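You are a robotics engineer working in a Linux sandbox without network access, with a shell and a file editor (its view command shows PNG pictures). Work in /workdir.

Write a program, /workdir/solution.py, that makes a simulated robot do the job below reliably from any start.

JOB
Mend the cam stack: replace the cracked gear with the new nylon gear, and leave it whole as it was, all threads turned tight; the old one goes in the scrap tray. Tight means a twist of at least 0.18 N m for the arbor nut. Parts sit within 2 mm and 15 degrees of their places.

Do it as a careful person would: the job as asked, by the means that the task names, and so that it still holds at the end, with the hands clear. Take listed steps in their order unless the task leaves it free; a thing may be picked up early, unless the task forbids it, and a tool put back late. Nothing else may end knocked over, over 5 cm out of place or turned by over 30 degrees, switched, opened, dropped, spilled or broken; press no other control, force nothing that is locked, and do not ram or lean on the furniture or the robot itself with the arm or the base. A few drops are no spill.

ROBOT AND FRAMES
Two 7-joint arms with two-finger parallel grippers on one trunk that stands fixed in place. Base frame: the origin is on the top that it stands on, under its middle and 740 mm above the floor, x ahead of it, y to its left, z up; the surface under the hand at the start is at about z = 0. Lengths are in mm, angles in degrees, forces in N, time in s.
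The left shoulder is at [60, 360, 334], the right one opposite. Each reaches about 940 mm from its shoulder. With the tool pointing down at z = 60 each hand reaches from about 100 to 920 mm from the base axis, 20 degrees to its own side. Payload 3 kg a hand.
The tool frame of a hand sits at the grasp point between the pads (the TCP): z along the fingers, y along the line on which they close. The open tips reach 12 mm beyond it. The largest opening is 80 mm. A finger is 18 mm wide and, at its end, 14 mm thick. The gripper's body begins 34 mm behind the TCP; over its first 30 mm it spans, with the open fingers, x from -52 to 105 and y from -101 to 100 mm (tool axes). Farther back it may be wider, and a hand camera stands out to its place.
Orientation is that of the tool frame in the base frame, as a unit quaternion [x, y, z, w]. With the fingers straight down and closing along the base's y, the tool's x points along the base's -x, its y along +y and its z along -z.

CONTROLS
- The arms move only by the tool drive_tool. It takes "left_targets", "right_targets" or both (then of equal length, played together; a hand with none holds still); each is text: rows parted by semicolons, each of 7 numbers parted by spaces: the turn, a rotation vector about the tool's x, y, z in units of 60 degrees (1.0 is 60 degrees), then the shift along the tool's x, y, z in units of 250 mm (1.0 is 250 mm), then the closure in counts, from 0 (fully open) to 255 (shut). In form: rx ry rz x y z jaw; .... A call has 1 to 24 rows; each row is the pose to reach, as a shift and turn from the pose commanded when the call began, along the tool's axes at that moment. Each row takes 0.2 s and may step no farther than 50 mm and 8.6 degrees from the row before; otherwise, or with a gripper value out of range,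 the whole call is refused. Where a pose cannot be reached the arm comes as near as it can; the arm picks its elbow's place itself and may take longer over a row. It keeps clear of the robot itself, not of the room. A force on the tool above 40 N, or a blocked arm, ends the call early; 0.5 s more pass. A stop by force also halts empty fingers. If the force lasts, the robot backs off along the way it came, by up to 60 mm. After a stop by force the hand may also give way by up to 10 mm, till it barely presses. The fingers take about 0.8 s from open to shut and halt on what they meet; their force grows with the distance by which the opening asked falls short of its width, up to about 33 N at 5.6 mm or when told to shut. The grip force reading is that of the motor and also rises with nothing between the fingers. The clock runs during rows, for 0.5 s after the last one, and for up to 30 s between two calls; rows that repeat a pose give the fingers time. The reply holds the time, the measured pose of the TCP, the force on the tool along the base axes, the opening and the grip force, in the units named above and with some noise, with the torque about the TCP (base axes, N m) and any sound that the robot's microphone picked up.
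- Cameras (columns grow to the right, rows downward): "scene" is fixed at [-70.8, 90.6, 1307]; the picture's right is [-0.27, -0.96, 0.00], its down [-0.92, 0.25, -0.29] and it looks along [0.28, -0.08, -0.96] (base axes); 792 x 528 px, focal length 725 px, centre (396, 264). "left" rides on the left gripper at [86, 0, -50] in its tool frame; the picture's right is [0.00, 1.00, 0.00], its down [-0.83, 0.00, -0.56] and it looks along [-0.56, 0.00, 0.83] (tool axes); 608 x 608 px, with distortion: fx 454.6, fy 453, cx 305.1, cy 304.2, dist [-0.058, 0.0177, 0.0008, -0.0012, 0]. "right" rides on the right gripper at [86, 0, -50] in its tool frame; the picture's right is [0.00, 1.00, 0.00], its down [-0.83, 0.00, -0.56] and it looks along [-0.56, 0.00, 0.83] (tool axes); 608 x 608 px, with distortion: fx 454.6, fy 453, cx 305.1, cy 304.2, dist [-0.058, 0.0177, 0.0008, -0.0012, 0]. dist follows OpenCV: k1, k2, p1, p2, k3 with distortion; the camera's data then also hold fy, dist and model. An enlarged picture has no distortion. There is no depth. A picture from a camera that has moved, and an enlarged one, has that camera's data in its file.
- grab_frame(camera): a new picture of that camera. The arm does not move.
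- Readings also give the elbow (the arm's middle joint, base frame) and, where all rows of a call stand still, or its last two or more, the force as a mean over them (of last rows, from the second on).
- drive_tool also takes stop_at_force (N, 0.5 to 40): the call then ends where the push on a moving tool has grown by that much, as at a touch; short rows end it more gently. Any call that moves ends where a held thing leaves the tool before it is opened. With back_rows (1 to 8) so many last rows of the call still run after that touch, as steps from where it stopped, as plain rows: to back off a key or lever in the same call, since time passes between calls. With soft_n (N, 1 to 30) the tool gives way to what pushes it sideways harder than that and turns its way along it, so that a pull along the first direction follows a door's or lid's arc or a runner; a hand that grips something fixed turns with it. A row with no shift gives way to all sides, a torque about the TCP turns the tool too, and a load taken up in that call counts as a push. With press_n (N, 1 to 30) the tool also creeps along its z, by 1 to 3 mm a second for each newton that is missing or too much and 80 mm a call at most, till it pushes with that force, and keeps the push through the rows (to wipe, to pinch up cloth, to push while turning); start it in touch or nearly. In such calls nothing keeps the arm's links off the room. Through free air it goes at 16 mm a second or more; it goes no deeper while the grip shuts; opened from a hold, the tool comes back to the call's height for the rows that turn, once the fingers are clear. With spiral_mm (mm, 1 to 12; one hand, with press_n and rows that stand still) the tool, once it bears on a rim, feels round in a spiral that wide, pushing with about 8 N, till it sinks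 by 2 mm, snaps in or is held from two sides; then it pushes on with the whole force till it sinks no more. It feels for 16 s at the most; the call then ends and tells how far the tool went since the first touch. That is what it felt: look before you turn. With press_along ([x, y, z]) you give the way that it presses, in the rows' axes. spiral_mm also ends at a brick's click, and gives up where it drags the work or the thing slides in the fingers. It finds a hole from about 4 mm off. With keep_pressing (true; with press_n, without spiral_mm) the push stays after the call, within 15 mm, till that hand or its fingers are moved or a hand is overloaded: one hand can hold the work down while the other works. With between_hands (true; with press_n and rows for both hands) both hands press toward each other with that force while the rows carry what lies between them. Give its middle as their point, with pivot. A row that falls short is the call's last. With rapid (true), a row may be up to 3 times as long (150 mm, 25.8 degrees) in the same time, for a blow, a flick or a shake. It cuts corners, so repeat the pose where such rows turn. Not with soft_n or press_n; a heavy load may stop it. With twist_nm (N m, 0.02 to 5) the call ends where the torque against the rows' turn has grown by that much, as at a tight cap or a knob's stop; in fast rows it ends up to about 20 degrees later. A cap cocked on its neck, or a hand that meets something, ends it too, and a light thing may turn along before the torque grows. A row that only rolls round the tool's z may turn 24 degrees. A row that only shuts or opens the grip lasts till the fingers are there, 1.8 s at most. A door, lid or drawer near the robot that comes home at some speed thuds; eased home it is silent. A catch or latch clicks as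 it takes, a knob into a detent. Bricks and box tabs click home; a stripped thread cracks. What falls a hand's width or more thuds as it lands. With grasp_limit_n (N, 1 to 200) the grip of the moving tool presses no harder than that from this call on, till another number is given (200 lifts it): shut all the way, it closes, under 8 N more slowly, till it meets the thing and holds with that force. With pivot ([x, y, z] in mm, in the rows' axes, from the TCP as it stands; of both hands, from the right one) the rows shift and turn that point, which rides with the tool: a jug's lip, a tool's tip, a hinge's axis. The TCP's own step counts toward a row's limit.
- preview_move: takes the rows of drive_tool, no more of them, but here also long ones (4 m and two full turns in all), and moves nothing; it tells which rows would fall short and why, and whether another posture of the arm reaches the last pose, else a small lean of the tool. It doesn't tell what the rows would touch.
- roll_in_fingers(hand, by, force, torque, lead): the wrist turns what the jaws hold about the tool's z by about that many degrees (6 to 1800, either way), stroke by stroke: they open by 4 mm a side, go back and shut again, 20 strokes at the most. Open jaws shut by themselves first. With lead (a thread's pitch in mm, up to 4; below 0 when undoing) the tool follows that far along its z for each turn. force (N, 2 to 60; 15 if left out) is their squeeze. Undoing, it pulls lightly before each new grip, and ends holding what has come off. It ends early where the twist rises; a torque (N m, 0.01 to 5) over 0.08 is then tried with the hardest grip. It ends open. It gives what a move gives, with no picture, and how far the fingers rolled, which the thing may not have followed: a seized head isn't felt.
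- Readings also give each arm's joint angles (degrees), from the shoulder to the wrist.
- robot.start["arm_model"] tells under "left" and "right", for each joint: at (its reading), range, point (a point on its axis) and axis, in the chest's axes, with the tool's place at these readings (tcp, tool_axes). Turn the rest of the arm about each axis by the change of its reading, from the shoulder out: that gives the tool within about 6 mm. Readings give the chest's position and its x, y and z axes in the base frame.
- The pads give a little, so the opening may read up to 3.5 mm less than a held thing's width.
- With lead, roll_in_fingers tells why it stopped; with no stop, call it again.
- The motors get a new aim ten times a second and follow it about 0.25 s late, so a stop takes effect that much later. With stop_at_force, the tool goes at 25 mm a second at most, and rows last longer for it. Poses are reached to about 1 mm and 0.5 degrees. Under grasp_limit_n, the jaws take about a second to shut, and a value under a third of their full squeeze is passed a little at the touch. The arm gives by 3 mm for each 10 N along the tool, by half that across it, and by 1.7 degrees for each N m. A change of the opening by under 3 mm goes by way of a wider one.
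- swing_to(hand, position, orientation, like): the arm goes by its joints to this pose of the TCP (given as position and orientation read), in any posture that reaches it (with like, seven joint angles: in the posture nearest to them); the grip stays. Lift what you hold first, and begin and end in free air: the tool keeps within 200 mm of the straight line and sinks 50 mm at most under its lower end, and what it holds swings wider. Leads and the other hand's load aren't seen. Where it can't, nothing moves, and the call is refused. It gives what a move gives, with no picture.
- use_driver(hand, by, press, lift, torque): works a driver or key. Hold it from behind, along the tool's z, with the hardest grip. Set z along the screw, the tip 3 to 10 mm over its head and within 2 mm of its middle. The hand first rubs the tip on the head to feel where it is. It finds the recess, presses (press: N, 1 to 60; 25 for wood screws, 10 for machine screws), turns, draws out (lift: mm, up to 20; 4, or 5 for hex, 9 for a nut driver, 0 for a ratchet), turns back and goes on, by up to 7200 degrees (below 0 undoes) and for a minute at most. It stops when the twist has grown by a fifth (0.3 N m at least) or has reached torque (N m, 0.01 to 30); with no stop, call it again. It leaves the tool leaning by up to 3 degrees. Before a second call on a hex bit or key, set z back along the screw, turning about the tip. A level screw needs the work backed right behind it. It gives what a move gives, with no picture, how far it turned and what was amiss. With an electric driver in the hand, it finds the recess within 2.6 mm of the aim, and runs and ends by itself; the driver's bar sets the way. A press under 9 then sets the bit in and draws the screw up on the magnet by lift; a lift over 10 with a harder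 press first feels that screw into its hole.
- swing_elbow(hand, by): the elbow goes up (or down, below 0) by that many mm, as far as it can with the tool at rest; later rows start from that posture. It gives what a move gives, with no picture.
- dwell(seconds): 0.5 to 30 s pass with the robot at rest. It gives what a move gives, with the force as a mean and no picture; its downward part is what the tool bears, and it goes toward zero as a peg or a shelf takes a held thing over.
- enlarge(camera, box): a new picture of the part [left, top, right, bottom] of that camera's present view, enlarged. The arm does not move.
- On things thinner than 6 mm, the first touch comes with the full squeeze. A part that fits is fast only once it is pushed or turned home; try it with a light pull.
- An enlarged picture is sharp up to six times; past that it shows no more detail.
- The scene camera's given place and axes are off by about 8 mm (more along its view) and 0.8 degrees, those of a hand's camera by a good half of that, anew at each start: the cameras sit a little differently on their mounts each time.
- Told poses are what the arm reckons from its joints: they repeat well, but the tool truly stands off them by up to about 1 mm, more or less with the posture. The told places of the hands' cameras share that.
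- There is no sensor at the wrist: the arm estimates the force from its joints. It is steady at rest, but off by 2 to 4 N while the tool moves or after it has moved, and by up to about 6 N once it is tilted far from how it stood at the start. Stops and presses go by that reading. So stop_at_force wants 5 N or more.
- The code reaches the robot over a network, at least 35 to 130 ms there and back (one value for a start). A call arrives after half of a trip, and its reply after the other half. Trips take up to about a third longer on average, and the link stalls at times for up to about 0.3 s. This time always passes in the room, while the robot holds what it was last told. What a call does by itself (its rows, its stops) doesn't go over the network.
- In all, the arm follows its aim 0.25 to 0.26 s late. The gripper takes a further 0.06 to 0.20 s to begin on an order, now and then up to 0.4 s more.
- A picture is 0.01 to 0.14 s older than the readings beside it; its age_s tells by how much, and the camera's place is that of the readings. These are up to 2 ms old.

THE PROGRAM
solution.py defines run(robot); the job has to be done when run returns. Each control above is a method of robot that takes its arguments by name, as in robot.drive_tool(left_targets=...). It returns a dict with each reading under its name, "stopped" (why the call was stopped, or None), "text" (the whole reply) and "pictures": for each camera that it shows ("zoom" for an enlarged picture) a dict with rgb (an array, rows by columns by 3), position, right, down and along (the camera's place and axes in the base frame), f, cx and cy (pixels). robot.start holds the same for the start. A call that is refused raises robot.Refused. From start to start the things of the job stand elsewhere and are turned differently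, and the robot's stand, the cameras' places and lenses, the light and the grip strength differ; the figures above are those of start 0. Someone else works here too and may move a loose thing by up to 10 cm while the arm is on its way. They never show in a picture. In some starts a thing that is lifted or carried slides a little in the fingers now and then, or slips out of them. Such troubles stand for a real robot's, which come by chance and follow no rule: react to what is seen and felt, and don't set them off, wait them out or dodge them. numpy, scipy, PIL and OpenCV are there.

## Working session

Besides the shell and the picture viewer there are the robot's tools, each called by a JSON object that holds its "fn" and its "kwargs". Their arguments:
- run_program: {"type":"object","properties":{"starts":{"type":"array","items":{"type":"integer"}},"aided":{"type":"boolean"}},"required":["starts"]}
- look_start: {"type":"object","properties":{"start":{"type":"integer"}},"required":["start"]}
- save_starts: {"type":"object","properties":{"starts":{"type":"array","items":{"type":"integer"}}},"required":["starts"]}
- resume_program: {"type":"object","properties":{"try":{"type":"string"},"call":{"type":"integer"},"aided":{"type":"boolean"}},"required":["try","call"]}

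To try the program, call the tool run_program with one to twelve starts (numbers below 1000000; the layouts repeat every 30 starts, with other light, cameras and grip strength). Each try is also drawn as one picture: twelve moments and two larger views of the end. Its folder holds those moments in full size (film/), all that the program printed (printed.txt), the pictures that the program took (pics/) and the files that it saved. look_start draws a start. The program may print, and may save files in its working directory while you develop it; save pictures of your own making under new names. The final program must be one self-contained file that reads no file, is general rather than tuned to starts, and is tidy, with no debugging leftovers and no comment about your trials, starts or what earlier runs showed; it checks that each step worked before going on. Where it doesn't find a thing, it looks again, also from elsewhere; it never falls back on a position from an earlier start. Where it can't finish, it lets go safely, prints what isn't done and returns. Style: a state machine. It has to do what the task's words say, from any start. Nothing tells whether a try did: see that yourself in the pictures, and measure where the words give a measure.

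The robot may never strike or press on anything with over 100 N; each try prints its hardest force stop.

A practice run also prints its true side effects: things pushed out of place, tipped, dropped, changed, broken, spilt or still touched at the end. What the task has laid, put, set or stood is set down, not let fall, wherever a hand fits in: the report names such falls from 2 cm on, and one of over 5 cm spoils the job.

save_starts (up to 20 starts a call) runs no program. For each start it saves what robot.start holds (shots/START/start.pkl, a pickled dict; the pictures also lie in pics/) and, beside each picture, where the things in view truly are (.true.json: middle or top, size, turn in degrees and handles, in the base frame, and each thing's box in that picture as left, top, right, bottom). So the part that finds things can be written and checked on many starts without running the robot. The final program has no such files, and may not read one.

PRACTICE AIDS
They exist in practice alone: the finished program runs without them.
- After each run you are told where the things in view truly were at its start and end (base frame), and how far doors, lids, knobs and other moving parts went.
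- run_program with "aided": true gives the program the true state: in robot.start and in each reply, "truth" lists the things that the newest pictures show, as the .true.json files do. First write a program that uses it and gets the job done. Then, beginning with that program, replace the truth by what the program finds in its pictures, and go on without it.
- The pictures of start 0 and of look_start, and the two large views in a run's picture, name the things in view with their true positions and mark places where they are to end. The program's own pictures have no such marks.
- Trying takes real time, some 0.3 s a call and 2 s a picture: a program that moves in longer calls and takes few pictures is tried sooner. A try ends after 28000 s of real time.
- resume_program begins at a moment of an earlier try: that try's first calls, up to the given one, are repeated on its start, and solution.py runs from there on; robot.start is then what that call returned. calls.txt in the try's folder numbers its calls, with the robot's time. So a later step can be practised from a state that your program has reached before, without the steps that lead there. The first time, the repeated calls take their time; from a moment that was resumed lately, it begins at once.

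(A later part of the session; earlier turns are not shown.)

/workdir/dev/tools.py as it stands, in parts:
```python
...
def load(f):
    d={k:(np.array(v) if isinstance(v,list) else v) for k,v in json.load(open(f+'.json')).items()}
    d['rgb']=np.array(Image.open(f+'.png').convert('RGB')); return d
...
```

```bash
cd /workdir; ls; ls dev runs shots; cat dev/base.py
```

```text
dev
pics
runs
shots
solution.py
start0
dev:
base.py
kin.py
meas1.py
meas2.py
meas3.py
meas4.py
mont.py
tools.py

runs:
002_start0
003_start0
004_start0
005_start0
006_start0
007_start0
008_start0
009_start0
010_start0

shots:
0
1
10
11
12
13
14
2
3
4
5
6
7
8
9
import math, pickle
import numpy as np
import cv2
from scipy.spatial.transform import Rotation as Rot

def down(yaw):
    return Rot.from_euler('z', yaw, degrees=True) * Rot.from_quat([0, 1, 0, 0])

class Arm:
    def __init__(s, robot, side, jaw=0):
        s.r, s.side, s.jaw = robot, side, jaw
        s.last = robot.start if side+'_position' in robot.start else robot.dwell(seconds=0.5)
        s.sync()
    def sync(s): s.cp, s.cR = s.p, s.R
    @property
    def p(s): return np.array(s.last[s.side + '_position'], float)
    @property
    def R(s): return Rot.from_quat(s.last[s.side + '_orientation'])
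    def rows(s, rows, **kw):
        t = '; '.join(' '.join('%.6f' % v for v in r[:6]) + ' %d' % r[6] for r in rows)
        s.last = s.r.drive_tool(**{s.side + '_targets': t}, **kw)
        r=np.array(rows[-1])
        s.cp = s.cp + s.cR.apply(r[3:6]*250); s.cR = s.cR*Rot.from_rotvec(r[:3]*60,degrees=True)
        if s.last['stopped'] or np.linalg.norm(s.p-s.cp)>12 or 'press_n' in kw or 'soft_n' in kw: s.sync()
        return s.last
    def go(s, p, R=None, jaw=None, step=35, hold=1, **kw):
        if jaw is not None: s.jaw = jaw
        R = R if R is not None else s.cR
        p = s.cp if p is None else p
        while True:
            d = s.cR.inv().apply(np.array(p, float) - s.cp)
            w = (s.cR.inv() * R).as_rotvec(degrees=True)
            n = max(1, math.ceil(np.linalg.norm(d) / step), math.ceil(np.linalg.norm(w) / 8))
            rows = [[*(w * k / n / 60), *(d * k / n / 250), s.jaw] for k in range(1, n + 1)]
            rows += [rows[-1]] * hold
            out = s.rows(rows[:24], **kw)
            if n <= 24 or out['stopped']: return out
    def turn(s, p, yaw):
        sg = 1 if s.side=='right' else -1
        sh = np.array([60,-360*sg]); az=lambda q: math.degrees(math.atan2(q[1]-sh[1],q[0]-sh[0]))
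        y0=(s.cR*down(0).inv()).as_euler('xyz',degrees=True)[2]
        q7=s.last[s.side+'_joint angles'][6]
        d=min(((yaw-y0)%360+k for k in (-360,0)), key=lambda d: abs(q7+sg*(az(p)-az(s.cp)-d)+45))
        if abs(d)>170: s.go((s.cp+np.array(p))/2, down(y0+d/2), hold=0)
        return s.go(p, down(yaw))
    def zoom(s, P, r):
        c = s.p + s.R.apply([86,0,-50]); q = s.R.inv().apply(np.array(P,float)-c)
        z = q@[-.56,0,.83]; u=305+454*q[1]/z; v=304+454*(q@[-.83,0,-.56])/z; h=max(51,454*r/z)
        u=min(max(u,h),608-h); v=min(max(v,h),608-h)
        return s.r.enlarge(camera=s.side, box=[int(u-h),int(v-h),int(u+h),int(v+h)])

def show(A, tag=''):
    o=A.last; s=A.side
    print(tag, 't', o['time_s'], 'p', o[s+'_position'], 'err', np.round(A.p-A.cp,1), 'e', np.round((A.R*att(0,0).inv()).as_euler('ZYX',degrees=True),2).tolist(), 'F', o[s+'_force'], 'T', o[s+'_wrist_torque'], 'w', o[s+'_width'], 'g', o[s+'_gripper_force'], 'stop', o['stopped'] and o['stopped'][:170])
    known=('time_s','left_','right_','chest','stopped','left joints','right joints')
    ex=[l for l in o['text'].split('\n') if not l.startswith(known)]
    if ex: print('     ', ex)
def truth(o, name):
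    return [(t['centre'],t['yaw'],t['tilt']) for t in o.get('truth',[]) if name in t['name'] and 'centre' in t]
def tilt(yaw, pitch):
    return Rot.from_euler('z', yaw, degrees=True) * Rot.from_euler('y', -pitch, degrees=True) * Rot.from_quat([0, 1, 0, 0])
from scipy.optimize import least_squares
def att(h,t): return Rot.from_euler('ZYX',[h,-t,180],degrees=True)
class Kin:
    def __init__(s,start,side):
        m=start['arm_model'][side]; c=np.array(start['chest position'])
        s.at=np.array(m['at']); s.rng=np.array(m['range']); s.pt=np.array(m['point'])+c; s.ax=np.array(m['axis']); s.tcp=np.array(m['tcp'])+c; s.T=np.array(m['tool_axes']).T
    def fk(s,q):
        Rs=Rot.from_rotvec(s.ax*np.radians(q-s.at)[:,None]).as_matrix()
        R=np.eye(3); t=np.zeros(3); P=[];Ax=[]
        for i in range(7):
            P.append(R@s.pt[i]+t); Ax.append(R@s.ax[i])
            t=t+R@(s.pt[i]-Rs[i]@s.pt[i]); R=R@Rs[i]
        return R@s.tcp+t,R@s.T,np.array(P),np.array(Ax)
    def ik(s,p,R,q3=0,q0=None):
        def f(x):
            q=np.insert(x,2,q3); a,b,_,_=s.fk(q)
            return np.r_[a-p,200*Rot.from_matrix(b@R.as_matrix().T).as_rotvec()]
        q0=np.array([60,10,0,130,0,40,-45.]) if q0 is None else q0
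        r=least_squares(f,np.delete(q0,2)); q=np.insert(r.x,2,q3)
        return q,np.linalg.norm(r.fun)
```

```bash
cd /workdir; cat dev/kin.py; cat dev/tools.py; cat dev/mont.py; nproc; python3 -c "import cv2, scipy, numpy; print(cv2.__version__, scipy.__version__, numpy.__version__)"
```

```text
import numpy as np, pickle
from scipy.spatial.transform import Rotation as Rot
from scipy.optimize import least_squares
def att(h,t): return Rot.from_euler('ZYX',[h,-t,180],degrees=True)
class Kin:
    def __init__(s,start,side):
        m=start['arm_model'][side]; c=np.array(start['chest position'])
        s.at=np.array(m['at']); s.rng=np.array(m['range']); s.pt=np.array(m['point'])+c; s.ax=np.array(m['axis']); s.tcp=np.array(m['tcp'])+c; s.T=np.array(m['tool_axes']).T
    def fk(s,q):
        Rs=Rot.from_rotvec(s.ax*np.radians(q-s.at)[:,None]).as_matrix()
        R=np.eye(3); t=np.zeros(3); P=[];Ax=[]
        for i in range(7):
            P.append(R@s.pt[i]+t); Ax.append(R@s.ax[i])
            t=t+R@(s.pt[i]-Rs[i]@s.pt[i]); R=R@Rs[i]
        return R@s.tcp+t,R@s.T,np.array(P),np.array(Ax)
    def ik(s,p,R,q3=0,q0=None):
        def f(x):
            q=np.insert(x,2,q3); a,b,_,_=s.fk(q)
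            return np.r_[a-p,200*Rot.from_matrix(b@R.as_matrix().T).as_rotvec()]
        q0=np.array([60,10,0,130,0,40,-45.]) if q0 is None else q0
        r=least_squares(f,np.delete(q0,2)); q=np.insert(r.x,2,q3)
        return q,np.linalg.norm(r.fun)
if __name__=='__main__':
    np.set_printoptions(precision=0,suppress=True,linewidth=200)
    K=Kin(pickle.load(open('shots/0/start.pkl','rb')),'right')
    print(K.fk(np.array([-31.1, -51.1, 115.4, 155.0, -5.7, 1.4, 99.7]))[::2])
    for p in ([270,-30,42],[270,120,42],[320,70,42],[270,-30,150]):
        for h,t in ((0,30),(0,45),(15,35)):
            for q3 in (0,30,-30):
                q,e=K.ik(np.array(p),att(h,t),q3); P=K.fk(q)[2]
                print(p,h,t,q,round(e,1),'elbow',P[3],'wrist',P[5],P[6])
import json, numpy as np, cv2
from PIL import Image
from scipy.spatial.transform import Rotation as Rot
from scipy.optimize import least_squares
from scipy import ndimage as ndi
np.set_printoptions(precision=2,suppress=True,linewidth=200)
def load(f):
    d={k:(np.array(v) if isinstance(v,list) else v) for k,v in json.load(open(f+'.json')).items()}
    d['rgb']=np.array(Image.open(f+'.png').convert('RGB')); return d
def cam(d,e=np.zeros(6)):
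    R=Rot.from_matrix(np.c_[d['right'],d['down'],d['along']]).as_matrix()
    return d['position']+R@e[:3], R@Rot.from_rotvec(e[3:6],degrees=True).as_matrix()
def proj(d,P,e=np.zeros(6)):
    c,R=cam(d,e); q=(P-c)@R; return q[...,:2]/q[...,2:]*d['f']*(e[6] if len(e)>6 else 1)+(e[7] if len(e)>7 else 0)+[d['cx'],d['cy']]
def back(d,uv,z,e=np.zeros(6)):
    c,R=cam(d,e); uv=np.atleast_2d(uv); r=np.c_[(uv-[d['cx'],d['cy']])/d['f'],np.ones(len(uv))]@R.T
    return c+r*(z-c[2])/r[:,2:]
def seg(a,b,n,trim=0.08):
    a,b=np.array(a,float),np.array(b,float); t=np.linspace(trim,1-trim,n)[:,None]
    return np.c_[a+t*(b-a),np.tile((b-a)/np.linalg.norm(b-a),(n,1))]
def arc(r,z,n,a0=-np.pi,a1=np.pi):
    a=np.linspace(a0,a1,n); return np.c_[r*np.cos(a),r*np.sin(a),np.full(n,z),-np.sin(a),np.cos(a),0*a]
def xf(M,p,R): return np.c_[M[:,:3]@R.T+p,M[:,3:6]@R.T]
def Rz(a): return Rot.from_euler('z',a,degrees=True).as_matrix()
def search(d,W,e,L):
    if 'sm' not in d: d['sm']=cv2.GaussianBlur(d['rgb'].astype(np.float32),(0,0),1.0)
    u=proj(d,W[:,:3],e); t=proj(d,W[:,:3]+.1*W[:,3:6],e)-u; t/=np.linalg.norm(t,axis=1)[:,None]; n=t[:,::-1]*[1,-1]
    s=np.arange(-L-1,L+1.01,.5); g=(u[:,None]+s[None,:,None]*n[:,None]).astype(np.float32)
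    pr=cv2.remap(d['sm'],g[...,0],g[...,1],cv2.INTER_LINEAR,borderMode=cv2.BORDER_REPLICATE)
    G=np.linalg.norm(pr[:,2:]-pr[:,:-2],axis=2); s=s[1:-1]
    k=np.argmax(G[:,1:-1]*np.exp(-.5*(s[1:-1]/L)**2),axis=1)+1; i=np.arange(len(k))
    a,b,c=G[i,k-1],G[i,k],G[i,k+1]; off=s[k]+.5*np.clip(.5*(a-c)/(a-2*b+c-1e-9),-1,1)
    w=np.clip(b/8,0,1)*(b>=a)*(b>=c)*np.all((u>L)&(u<607-L),axis=1)
    return u+off[:,None]*n,n,w
def fit(x0,free,build,Ls=(12,8,5,3,3,3)):
    x=dict(x0)
    for L in Ls:
        obs=[search(d,W,e,L*sc) for d,W,e,sc in build(x)]
        def f(v):
            y={**x,**dict(zip(free,v))}
            return np.concatenate([w*((proj(d,W[:,:3],e)-q)*n).sum(1)/sc for (d,W,e,sc),(q,n,w) in zip(build(y),obs)])
        r=least_squares(f,[x[k] for k in free],loss='cauchy',f_scale=L/8); x.update(zip(free,r.x))
    print('med',np.median(abs(r.fun[r.fun!=0])),{k:round(float(x[k]),2) for k in free}); return x
def draw(items,cols=3):
    ims=[]
    for d,W,e,sc in items:
        im=d['rgb'].copy()
        for u in proj(d,W[:,:3],e): cv2.circle(im,tuple(np.round(u*16).astype(int).tolist()),14,(255,0,255),-1,cv2.LINE_AA,4)
        ims.append(im)
    while len(ims)%cols: ims.append(ims[0]*0)
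    Image.fromarray(np.vstack([np.hstack(ims[i:i+cols]) for i in range(0,len(ims),cols)])).save('/tmp/m.png')
import sys
from PIL import Image, ImageDraw
cols=int(sys.argv[1]); sz=int(sys.argv[2]); fs=sys.argv[3:]
W=Image.new('RGB',(sz*cols,sz*((len(fs)+cols-1)//cols)))
for i,f in enumerate(fs):
    im=Image.open(f).convert('RGB'); s=sz/max(im.size); im=im.resize((int(im.size[0]*s),int(im.size[1]*s)),Image.LANCZOS)
    ImageDraw.Draw(im).text((3,3),f.split('/')[-1],fill=(255,255,0))
    W.paste(im,(sz*(i%cols),sz*(i//cols)))
W.save('/tmp/m.png')
2
4.12.0 1.16.1 2.3.5
```

View /workdir/start0/pics/000_scene.png

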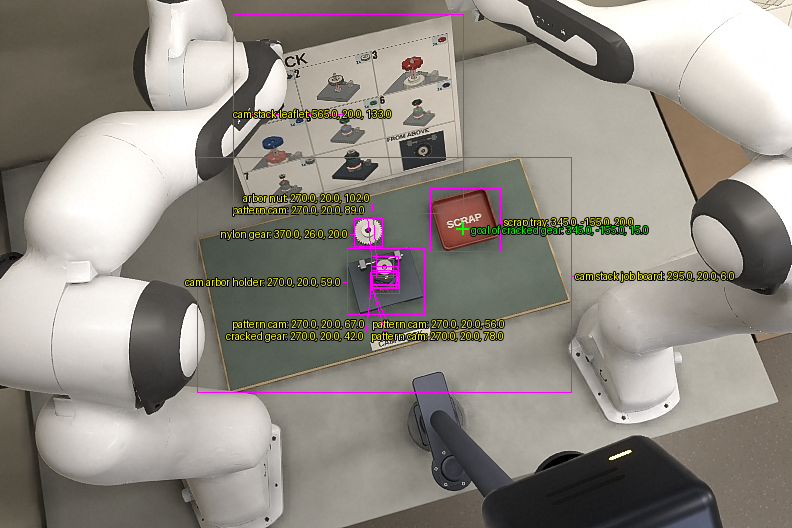

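```bash
cd /workdir; ls shots/0 shots/0/pics; python3 - <<'E'
import json,glob,pickle
print(json.dumps(json.load(open(glob.glob('shots/0/pics/*scene.true.json')[0])))[:2500])
for s in range(15):
    T={}
    for f in glob.glob(f'shots/{s}/pics/*.true.json'):
        j=json.load(open(f)); j=j if isinstance(j,list) else j.get('things',j)
        for t in j:
            if 'centre' in t: T[(t['name'],tuple(t['centre']))]=t
    print(s,[(k[0].split()[0][:5]+k[0].split()[-1][:4],k[1],t.get('yaw'),t.get('tilt')) for k,t in T.items() if any(w in k[0] for w in('nylon','holder','tray','leaflet'))])
E
python3 dev/mont.py 4 480 $(for s in 1 2 3 4 5 6 7 8 9 10 11 12 13 14; do echo shots/$s/pics/000_scene.png; done)
```

```text
shots/0:
pics
start.pkl

shots/0/pics:
000_left.json
000_left.png
000_left.true.json
000_right.json
000_right.png
000_right.true.json
000_scene.json
000_scene.png
000_scene.true.json
{"time_s": 0.0, "things": [{"name": "nylon gear", "centre": [370.0, 26.0, 20.0], "size": [52.0, 52.0, 18.0], "yaw": 106.0, "tilt": 0, "foot_top_z": [11.0, 29.0], "box": [354, 218, 382, 246]}, {"name": "pattern cam", "centre": [270.0, 20.0, 56.0], "size": [47.0, 47.0, 11.0], "yaw": -90.0, "tilt": 0, "foot_top_z": [51.0, 62.0], "box": [372, 275, 398, 288]}, {"name": "pattern cam", "centre": [270.0, 20.0, 67.0], "size": [47.0, 47.0, 11.0], "yaw": -90.0, "tilt": 0, "foot_top_z": [62.0, 73.0], "box": [371, 270, 396, 287]}, {"name": "pattern cam", "centre": [270.0, 20.0, 78.0], "size": [47.0, 47.0, 11.0], "yaw": -90.0, "tilt": 0, "foot_top_z": [73.0, 84.0], "box": [371, 266, 398, 285]}, {"name": "pattern cam", "centre": [270.0, 20.0, 89.0], "size": [47.0, 47.0, 11.0], "yaw": -90.0, "tilt": 0, "foot_top_z": [84.0, 95.0], "box": [371, 256, 398, 284]}, {"name": "arbor nut", "centre": [270.0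, 20.0, 102.0], "size": [28.0, 28.0, 15.0], "yaw": -90.0, "tilt": 0, "foot_top_z": [95.0, 110.0], "box": [376, 259, 393, 277]}, {"name": "cracked gear", "centre": [270.0, 20.0, 42.0], "size": [52.0, 52.0, 18.0], "yaw": -90.0, "tilt": 0, "foot_top_z": [33.0, 51.0], "box": [370, 272, 399, 293]}, {"name": "cams scrap", "top": [345.0, -155.0, 15.0], "size": [104.0, 94.0], "yaw": -90.0}, {"name": "cam stack leaflet", "centre": [565.0, 20.0, 133.0], "size": [420.0, 193.0, 265.0], "yaw": -90.0, "tilt": 0, "foot_top_z": [0.0, 265.0], "box": [233, 14, 463, 213]}, {"name": "cam stack job board", "centre": [295.0, 20.0, 6.0], "size": [640.0, 300.0, 11.0], "yaw": -90.0, "tilt": 0, "foot_top_z": [0.0, 11.0], "box": [197, 157, 571, 392]}, {"name": "scrap tray", "centre": [345.0, -155.0, 20.0], "size": [110.0, 100.0, 18.0], "yaw": -90.0, "tilt": 0, "foot_top_z": [11.0, 29.0], "box": [430, 188, 500, 251]}, {"name": "cam arbor holder", "centre": [270.0, 20.0, 59.0], "size": [120.0, 96.0, 96.0], "yaw": -90.0, "tilt": 0, "foot_top_z": [11.0, 107.0], "box": [347, 248, 424, 314]}]}
0 [('nylongear', (370.0, 26.0, 20.0), 106.0, 0), ('camleaf', (565.0, 20.0, 133.0), -90.0, 0), ('scraptray', (345.0, -155.0, 20.0), -90.0, 0), ('camhold', (270.0, 20.0, 59.0), -90.0, 0)]
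1 [('nylongear', (273.0, -148.0, 20.0), -54.0, 0), ('camleaf', (619.0, 5.0, 133.0), -90.0, 0), ('camhold', (320.0, 70.0, 59.0), -90.0, 0), ('scraptray', (395.0, -105.0, 20.0), -90.0, 0)]
2 [('nylongear', (202.0, -228.0, 20.0), 45.0, 0), ('camleaf', (615.0, -30.0, 133.0), -90.0, 0), ('camhold', (320.0, -30.0, 59.0), -90.0, 0), ('scraptray', (395.0, -205.0, 20.0), -90.0, 0)]
3 [('nylongear', (171.0, -96.0, 20.0), 120.0, 0), ('camleaf', (565.0, 20.0, 133.0), -90.0, 0), ('scraptray', (345.0, -155.0, 20.0), -90.0, 0), ('camhold', (270.0, 20.0, 59.0), -90.0, 0)]
4 [('nylongear', (170.0, -106.0, 20.0), -145.0, 0), ('camleaf', (565.0, 120.0, 133.0), -90.0, 0), ('scraptray', (345.0, -55.0, 20.0), -90.0, 0), ('camhold', (270.0, 120.0, 59.0), -90.0, 0)]
5 [('nylongear', (129.0, -76.0, 16.0), -124.0, 16), ('camleaf', (564.0, 199.0, 133.0), -89.0, 0)]
6 [('nylongear', (274.0, -202.0, 20.0), -139.0, 0), ('camleaf', (614.0, 29.0, 133.0), -90.0, 0), ('scraptray', (395.0, -155.0, 20.0), -90.0, 0), ('camhold', (320.0, 20.0, 59.0), -90.0, 0)]
7 [('camleaf', (617.0, 63.0, 133.0), -90.0, 0), ('camhold', (320.0, 70.0, 59.0), -90.0, 0)]
8 [('nylongear', (149.0, -39.0, 20.0), 48.0, 0), ('camleaf', (570.0, 140.0, 133.0), -89.0, 0), ('camhold', (270.0, 120.0, 59.0), -90.0, 0)]
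9 [('nylongear', (146.0, -244.0, 20.0), 84.0, 0), ('camleaf', (565.0, -30.0, 133.0), -90.0, 0), ('camhold', (270.0, -30.0, 59.0), -90.0, 0), ('scraptray', (299.0, -208.0, 20.0), -125.0, 0)]
10 [('nylongear', (291.0, -69.0, 20.0), -132.0, 0), ('scraptray', (395.0, -55.0, 20.0), -90.0, 0), ('camleaf', (611.0, 141.0, 133.0), -90.0, 0)]
11 [('nylongear', (237.0, -121.0, 20.0), 45.0, 0), ('camleaf', (615.0, 74.0, 133.0), -88.0, 0), ('scraptray', (352.0, -109.0, 20.0), -71.0, 0)]
12 [('nylongear', (151.0, -103.0, 20.0), 91.0, 0), ('camleaf', (565.0, 78.0, 133.0), -91.0, 0)]
13 [('nylongear', (220.0, -69.0, 20.0), -34.0, 0), ('camleaf', (612.0, 69.0, 133.0), -90.0, 0), ('scraptray', (342.0, -121.0, 20.0), -161.0, 0), ('camhold', (320.0, 70.0, 59.0), -90.0, 0)]
14 [('nylongear', (190.0, -44.0, 19.0), 117.0, 24), ('camleaf', (615.0, 70.0, 133.0), -90.0, 0), ('scraptray', (395.0, -105.0, 20.0), -90.0, 0)]
```

View /tmp/m.png

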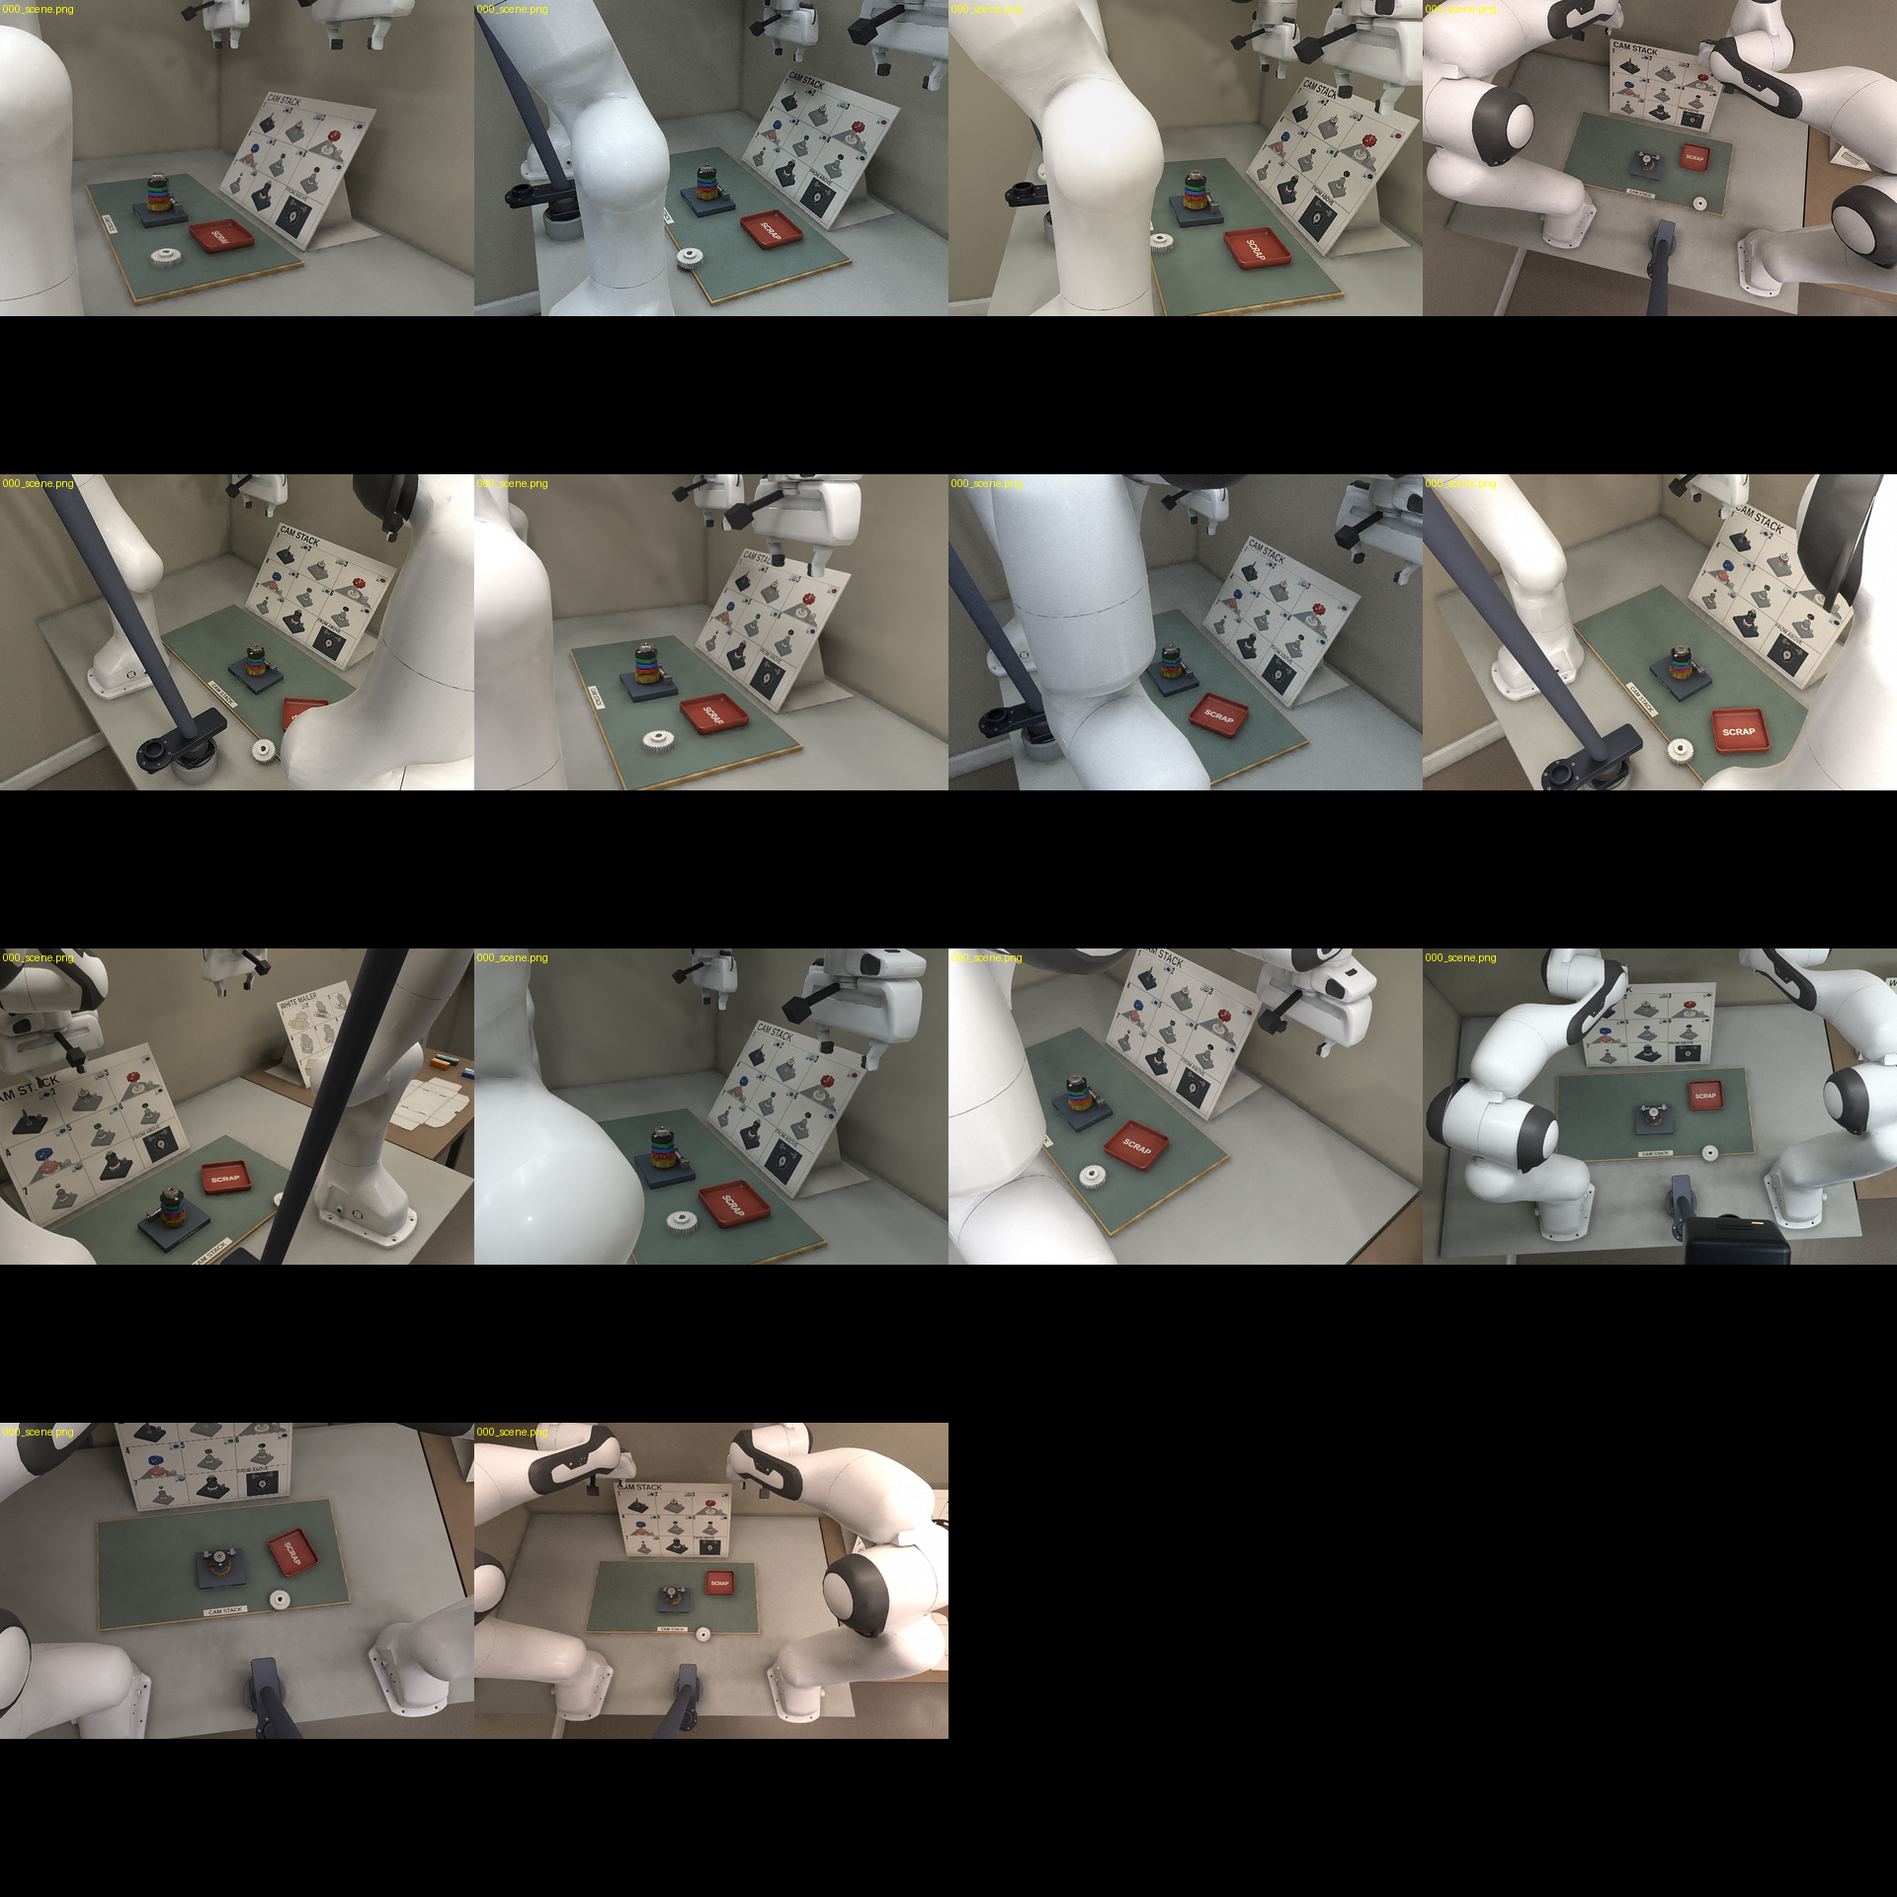

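```bash
cd /workdir; for r in runs/*; do echo $r $(ls $r/pics/*.png 2>/dev/null | wc -l); done; ls runs/007_start0/pics/*.png | tr '\n' ' '; cat dev/meas4.py; cat runs/007_start0/pics/$(ls runs/007_start0/pics | grep zoom | grep json | head -1)
```

```text
runs/002_start0 15
runs/003_start0 10
runs/004_start0 22
runs/005_start0 22
runs/006_start0 10
runs/007_start0 22
runs/008_start0 1
runs/009_start0 41
runs/010_start0 13
runs/007_start0/pics/111_right.png runs/007_start0/pics/113_zoom.png runs/007_start0/pics/116_right.png runs/007_start0/pics/117_scene.png runs/007_start0/pics/120_right.png runs/007_start0/pics/121_zoom.png runs/007_start0/pics/125_right.png runs/007_start0/pics/128_zoom.png runs/007_start0/pics/132_zoom.png runs/007_start0/pics/135_right.png runs/007_start0/pics/136_scene.png runs/007_start0/pics/139_right.png runs/007_start0/pics/140_zoom.png runs/007_start0/pics/144_right.png runs/007_start0/pics/147_zoom.png runs/007_start0/pics/151_zoom.png runs/007_start0/pics/153_right.png runs/007_start0/pics/154_zoom.png runs/007_start0/pics/156_right.png runs/007_start0/pics/157_zoom.png runs/007_start0/pics/159_right.png runs/007_start0/pics/160_zoom.png from tools import *
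D=lambda i: load(f'/workdir/runs/00{9 if i>161 else 7}_start0/pics/{i}_zoom')
x=json.load(open('/tmp/x2.json')); e=np.array([x['e%d'%i] for i in range(6)])
a=np.radians(np.arange(0,360,.2))
G={'blue':lambda a,k:abs(np.sin(1.5*a)),'green':lambda a,k:np.maximum(0,np.cos(4*a))**k,'black':lambda a,k:.5+.5*np.cos(6*a),'red':lambda a,k:.5-.5*np.tanh(k*np.cos(9*a))/np.tanh(k),
 'gear':lambda a,k:np.clip(.5+(2.5-abs((np.degrees(a)-5.6+5)%10-5))/k,0,1)}
for n,g in G.items():
    rr=np.load(f'/tmp/r_{n}.npy'); r=least_squares(lambda v:v[0]+v[1]*g(a+np.radians(v[3]),v[2])-rr,[21,3,2.5,0],loss='cauchy',f_scale=.1); print(n,r.x,np.median(abs(r.fun)),np.percentile(abs(r.fun),95))
print(np.load('/tmp/r_gear.npy').reshape(36,-1).mean(0)); print(np.load('/tmp/r_red.npy').reshape(9,-1).mean(0)[:101:4])
def polar(f,z,n):
    a=np.linspace(0,2*np.pi,n,endpoint=False); P=lambda a:np.c_[f(a)*np.cos(a),f(a)*np.sin(a),z+0*a]; t=P(a+1e-3)-P(a-1e-3); return np.c_[P(a),t/np.linalg.norm(t,axis=1)[:,None]]
for name,ii,c,z in (('blue',(164,166),(329.7,221.1),22.3),('green',(168,171),(330.3,131.3),22.3),('red',(185,187,128),(231.4,-129.5),22.3),('gear',(181,183),(370.2,27.3),24.3),('nut',(177,179),(219.2,130.6),26.3)):
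    ds=[D(i) for i in ii]
    def build(y):
        if name=='nut': M=np.r_[arc(y['r'],0,40),arc(y['r0'],0,80)]
        else:
            a=np.arccos(-y['fl']/y['r'])
            M=np.r_[arc(y['r'],y['h'],50,-a+.1,a-.1),seg((-y['fl'],-4,y['h']),(-y['fl'],4,y['h']),12),polar(lambda a:y['r0']+(2.6 if name=='gear' else 3)*G[name](a,{'gear':2,'green':3}.get(name,2.3)),0,211)]
            if name=='gear': M=np.r_[M,arc(y['rh'],y['h'],50)]
        return [(d,xf(M,[y['x'],y['y'],y['z']],Rz(y['w'])),e,1) for d in ds]
    y=fit(dict(x=c[0],y=c[1],z=z,h=5*(name=='gear'),rh=12.5,r0={'gear':23.4,'nut':13.2}.get(name,21),w=195.6 if name=='gear' else .6,r=6.3 if name!='nut' else 4.7,fl=4.3),['x','y','z','r0','r']+(['w','fl'] if name!='nut' else [])+(['h','rh'] if name=='gear' else []),build,Ls=(10,6,4,3,3))
P={'A':[(124,431),(190,440),(219,447),(494,443),(425,448),(396,450)],'B':[(267,161),(274,168),(256,171),(348,175),(338,175),(360,175)],'C':[(22,431),(88,440),(116,447),(591,445),(525,450),(498,452)],'E':[(148,433),(216,443),(246,450),(468,444),(399,449),(369,451)],'F':[(316,428),(382,437),(411,443),(301,437),(231,442),(196,445)]}
ds=[D(i) for i in (217,220,224,218,221,225)]; ws=[-40,-20,-4,40,20,4]
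ang=np.radians(34.2); Mt=np.array([[0,1,0],[-np.cos(ang),0,-np.sin(ang)],[-np.sin(ang),0,np.cos(ang)]])
for d in ds: d.update(position=np.array([86.4,0,-50.2]),right=Mt[0],down=Mt[1],along=Mt[2])
for k,uv in P.items():
    r=least_squares(lambda v:np.concatenate([proj(d,np.array([v[0],w+np.sign(w)*v[1]+v[3],v[2]]),e)-u for d,w,u in zip(ds,ws,uv)]),[9,8,0,0]); print(k,r.x,r.fun)
{"position": [302.1, 19.7, 213.6], "right": [0.0011, -1.0, -0.0044], "down": [-0.9948, -0.0006, -0.1014], "along": [0.1014, 0.0045, -0.9948], "f": 1672.9, "cx": 301.6, "cy": -373.2, "age_s": 0.042}
```

```bash
cd /workdir; python3 dev/mont.py 5 380 $(for i in 111_right 113_zoom 120_right 121_zoom 125_right 128_zoom 132_zoom 135_right 139_right 140_zoom 144_right 147_zoom 153_right 154_zoom 160_zoom; do echo runs/007_start0/pics/$i.png; done) $(for i in 164 168 177 181 217; do echo runs/009_start0/pics/${i}_zoom.png; done)
```

```text
(no output)
```

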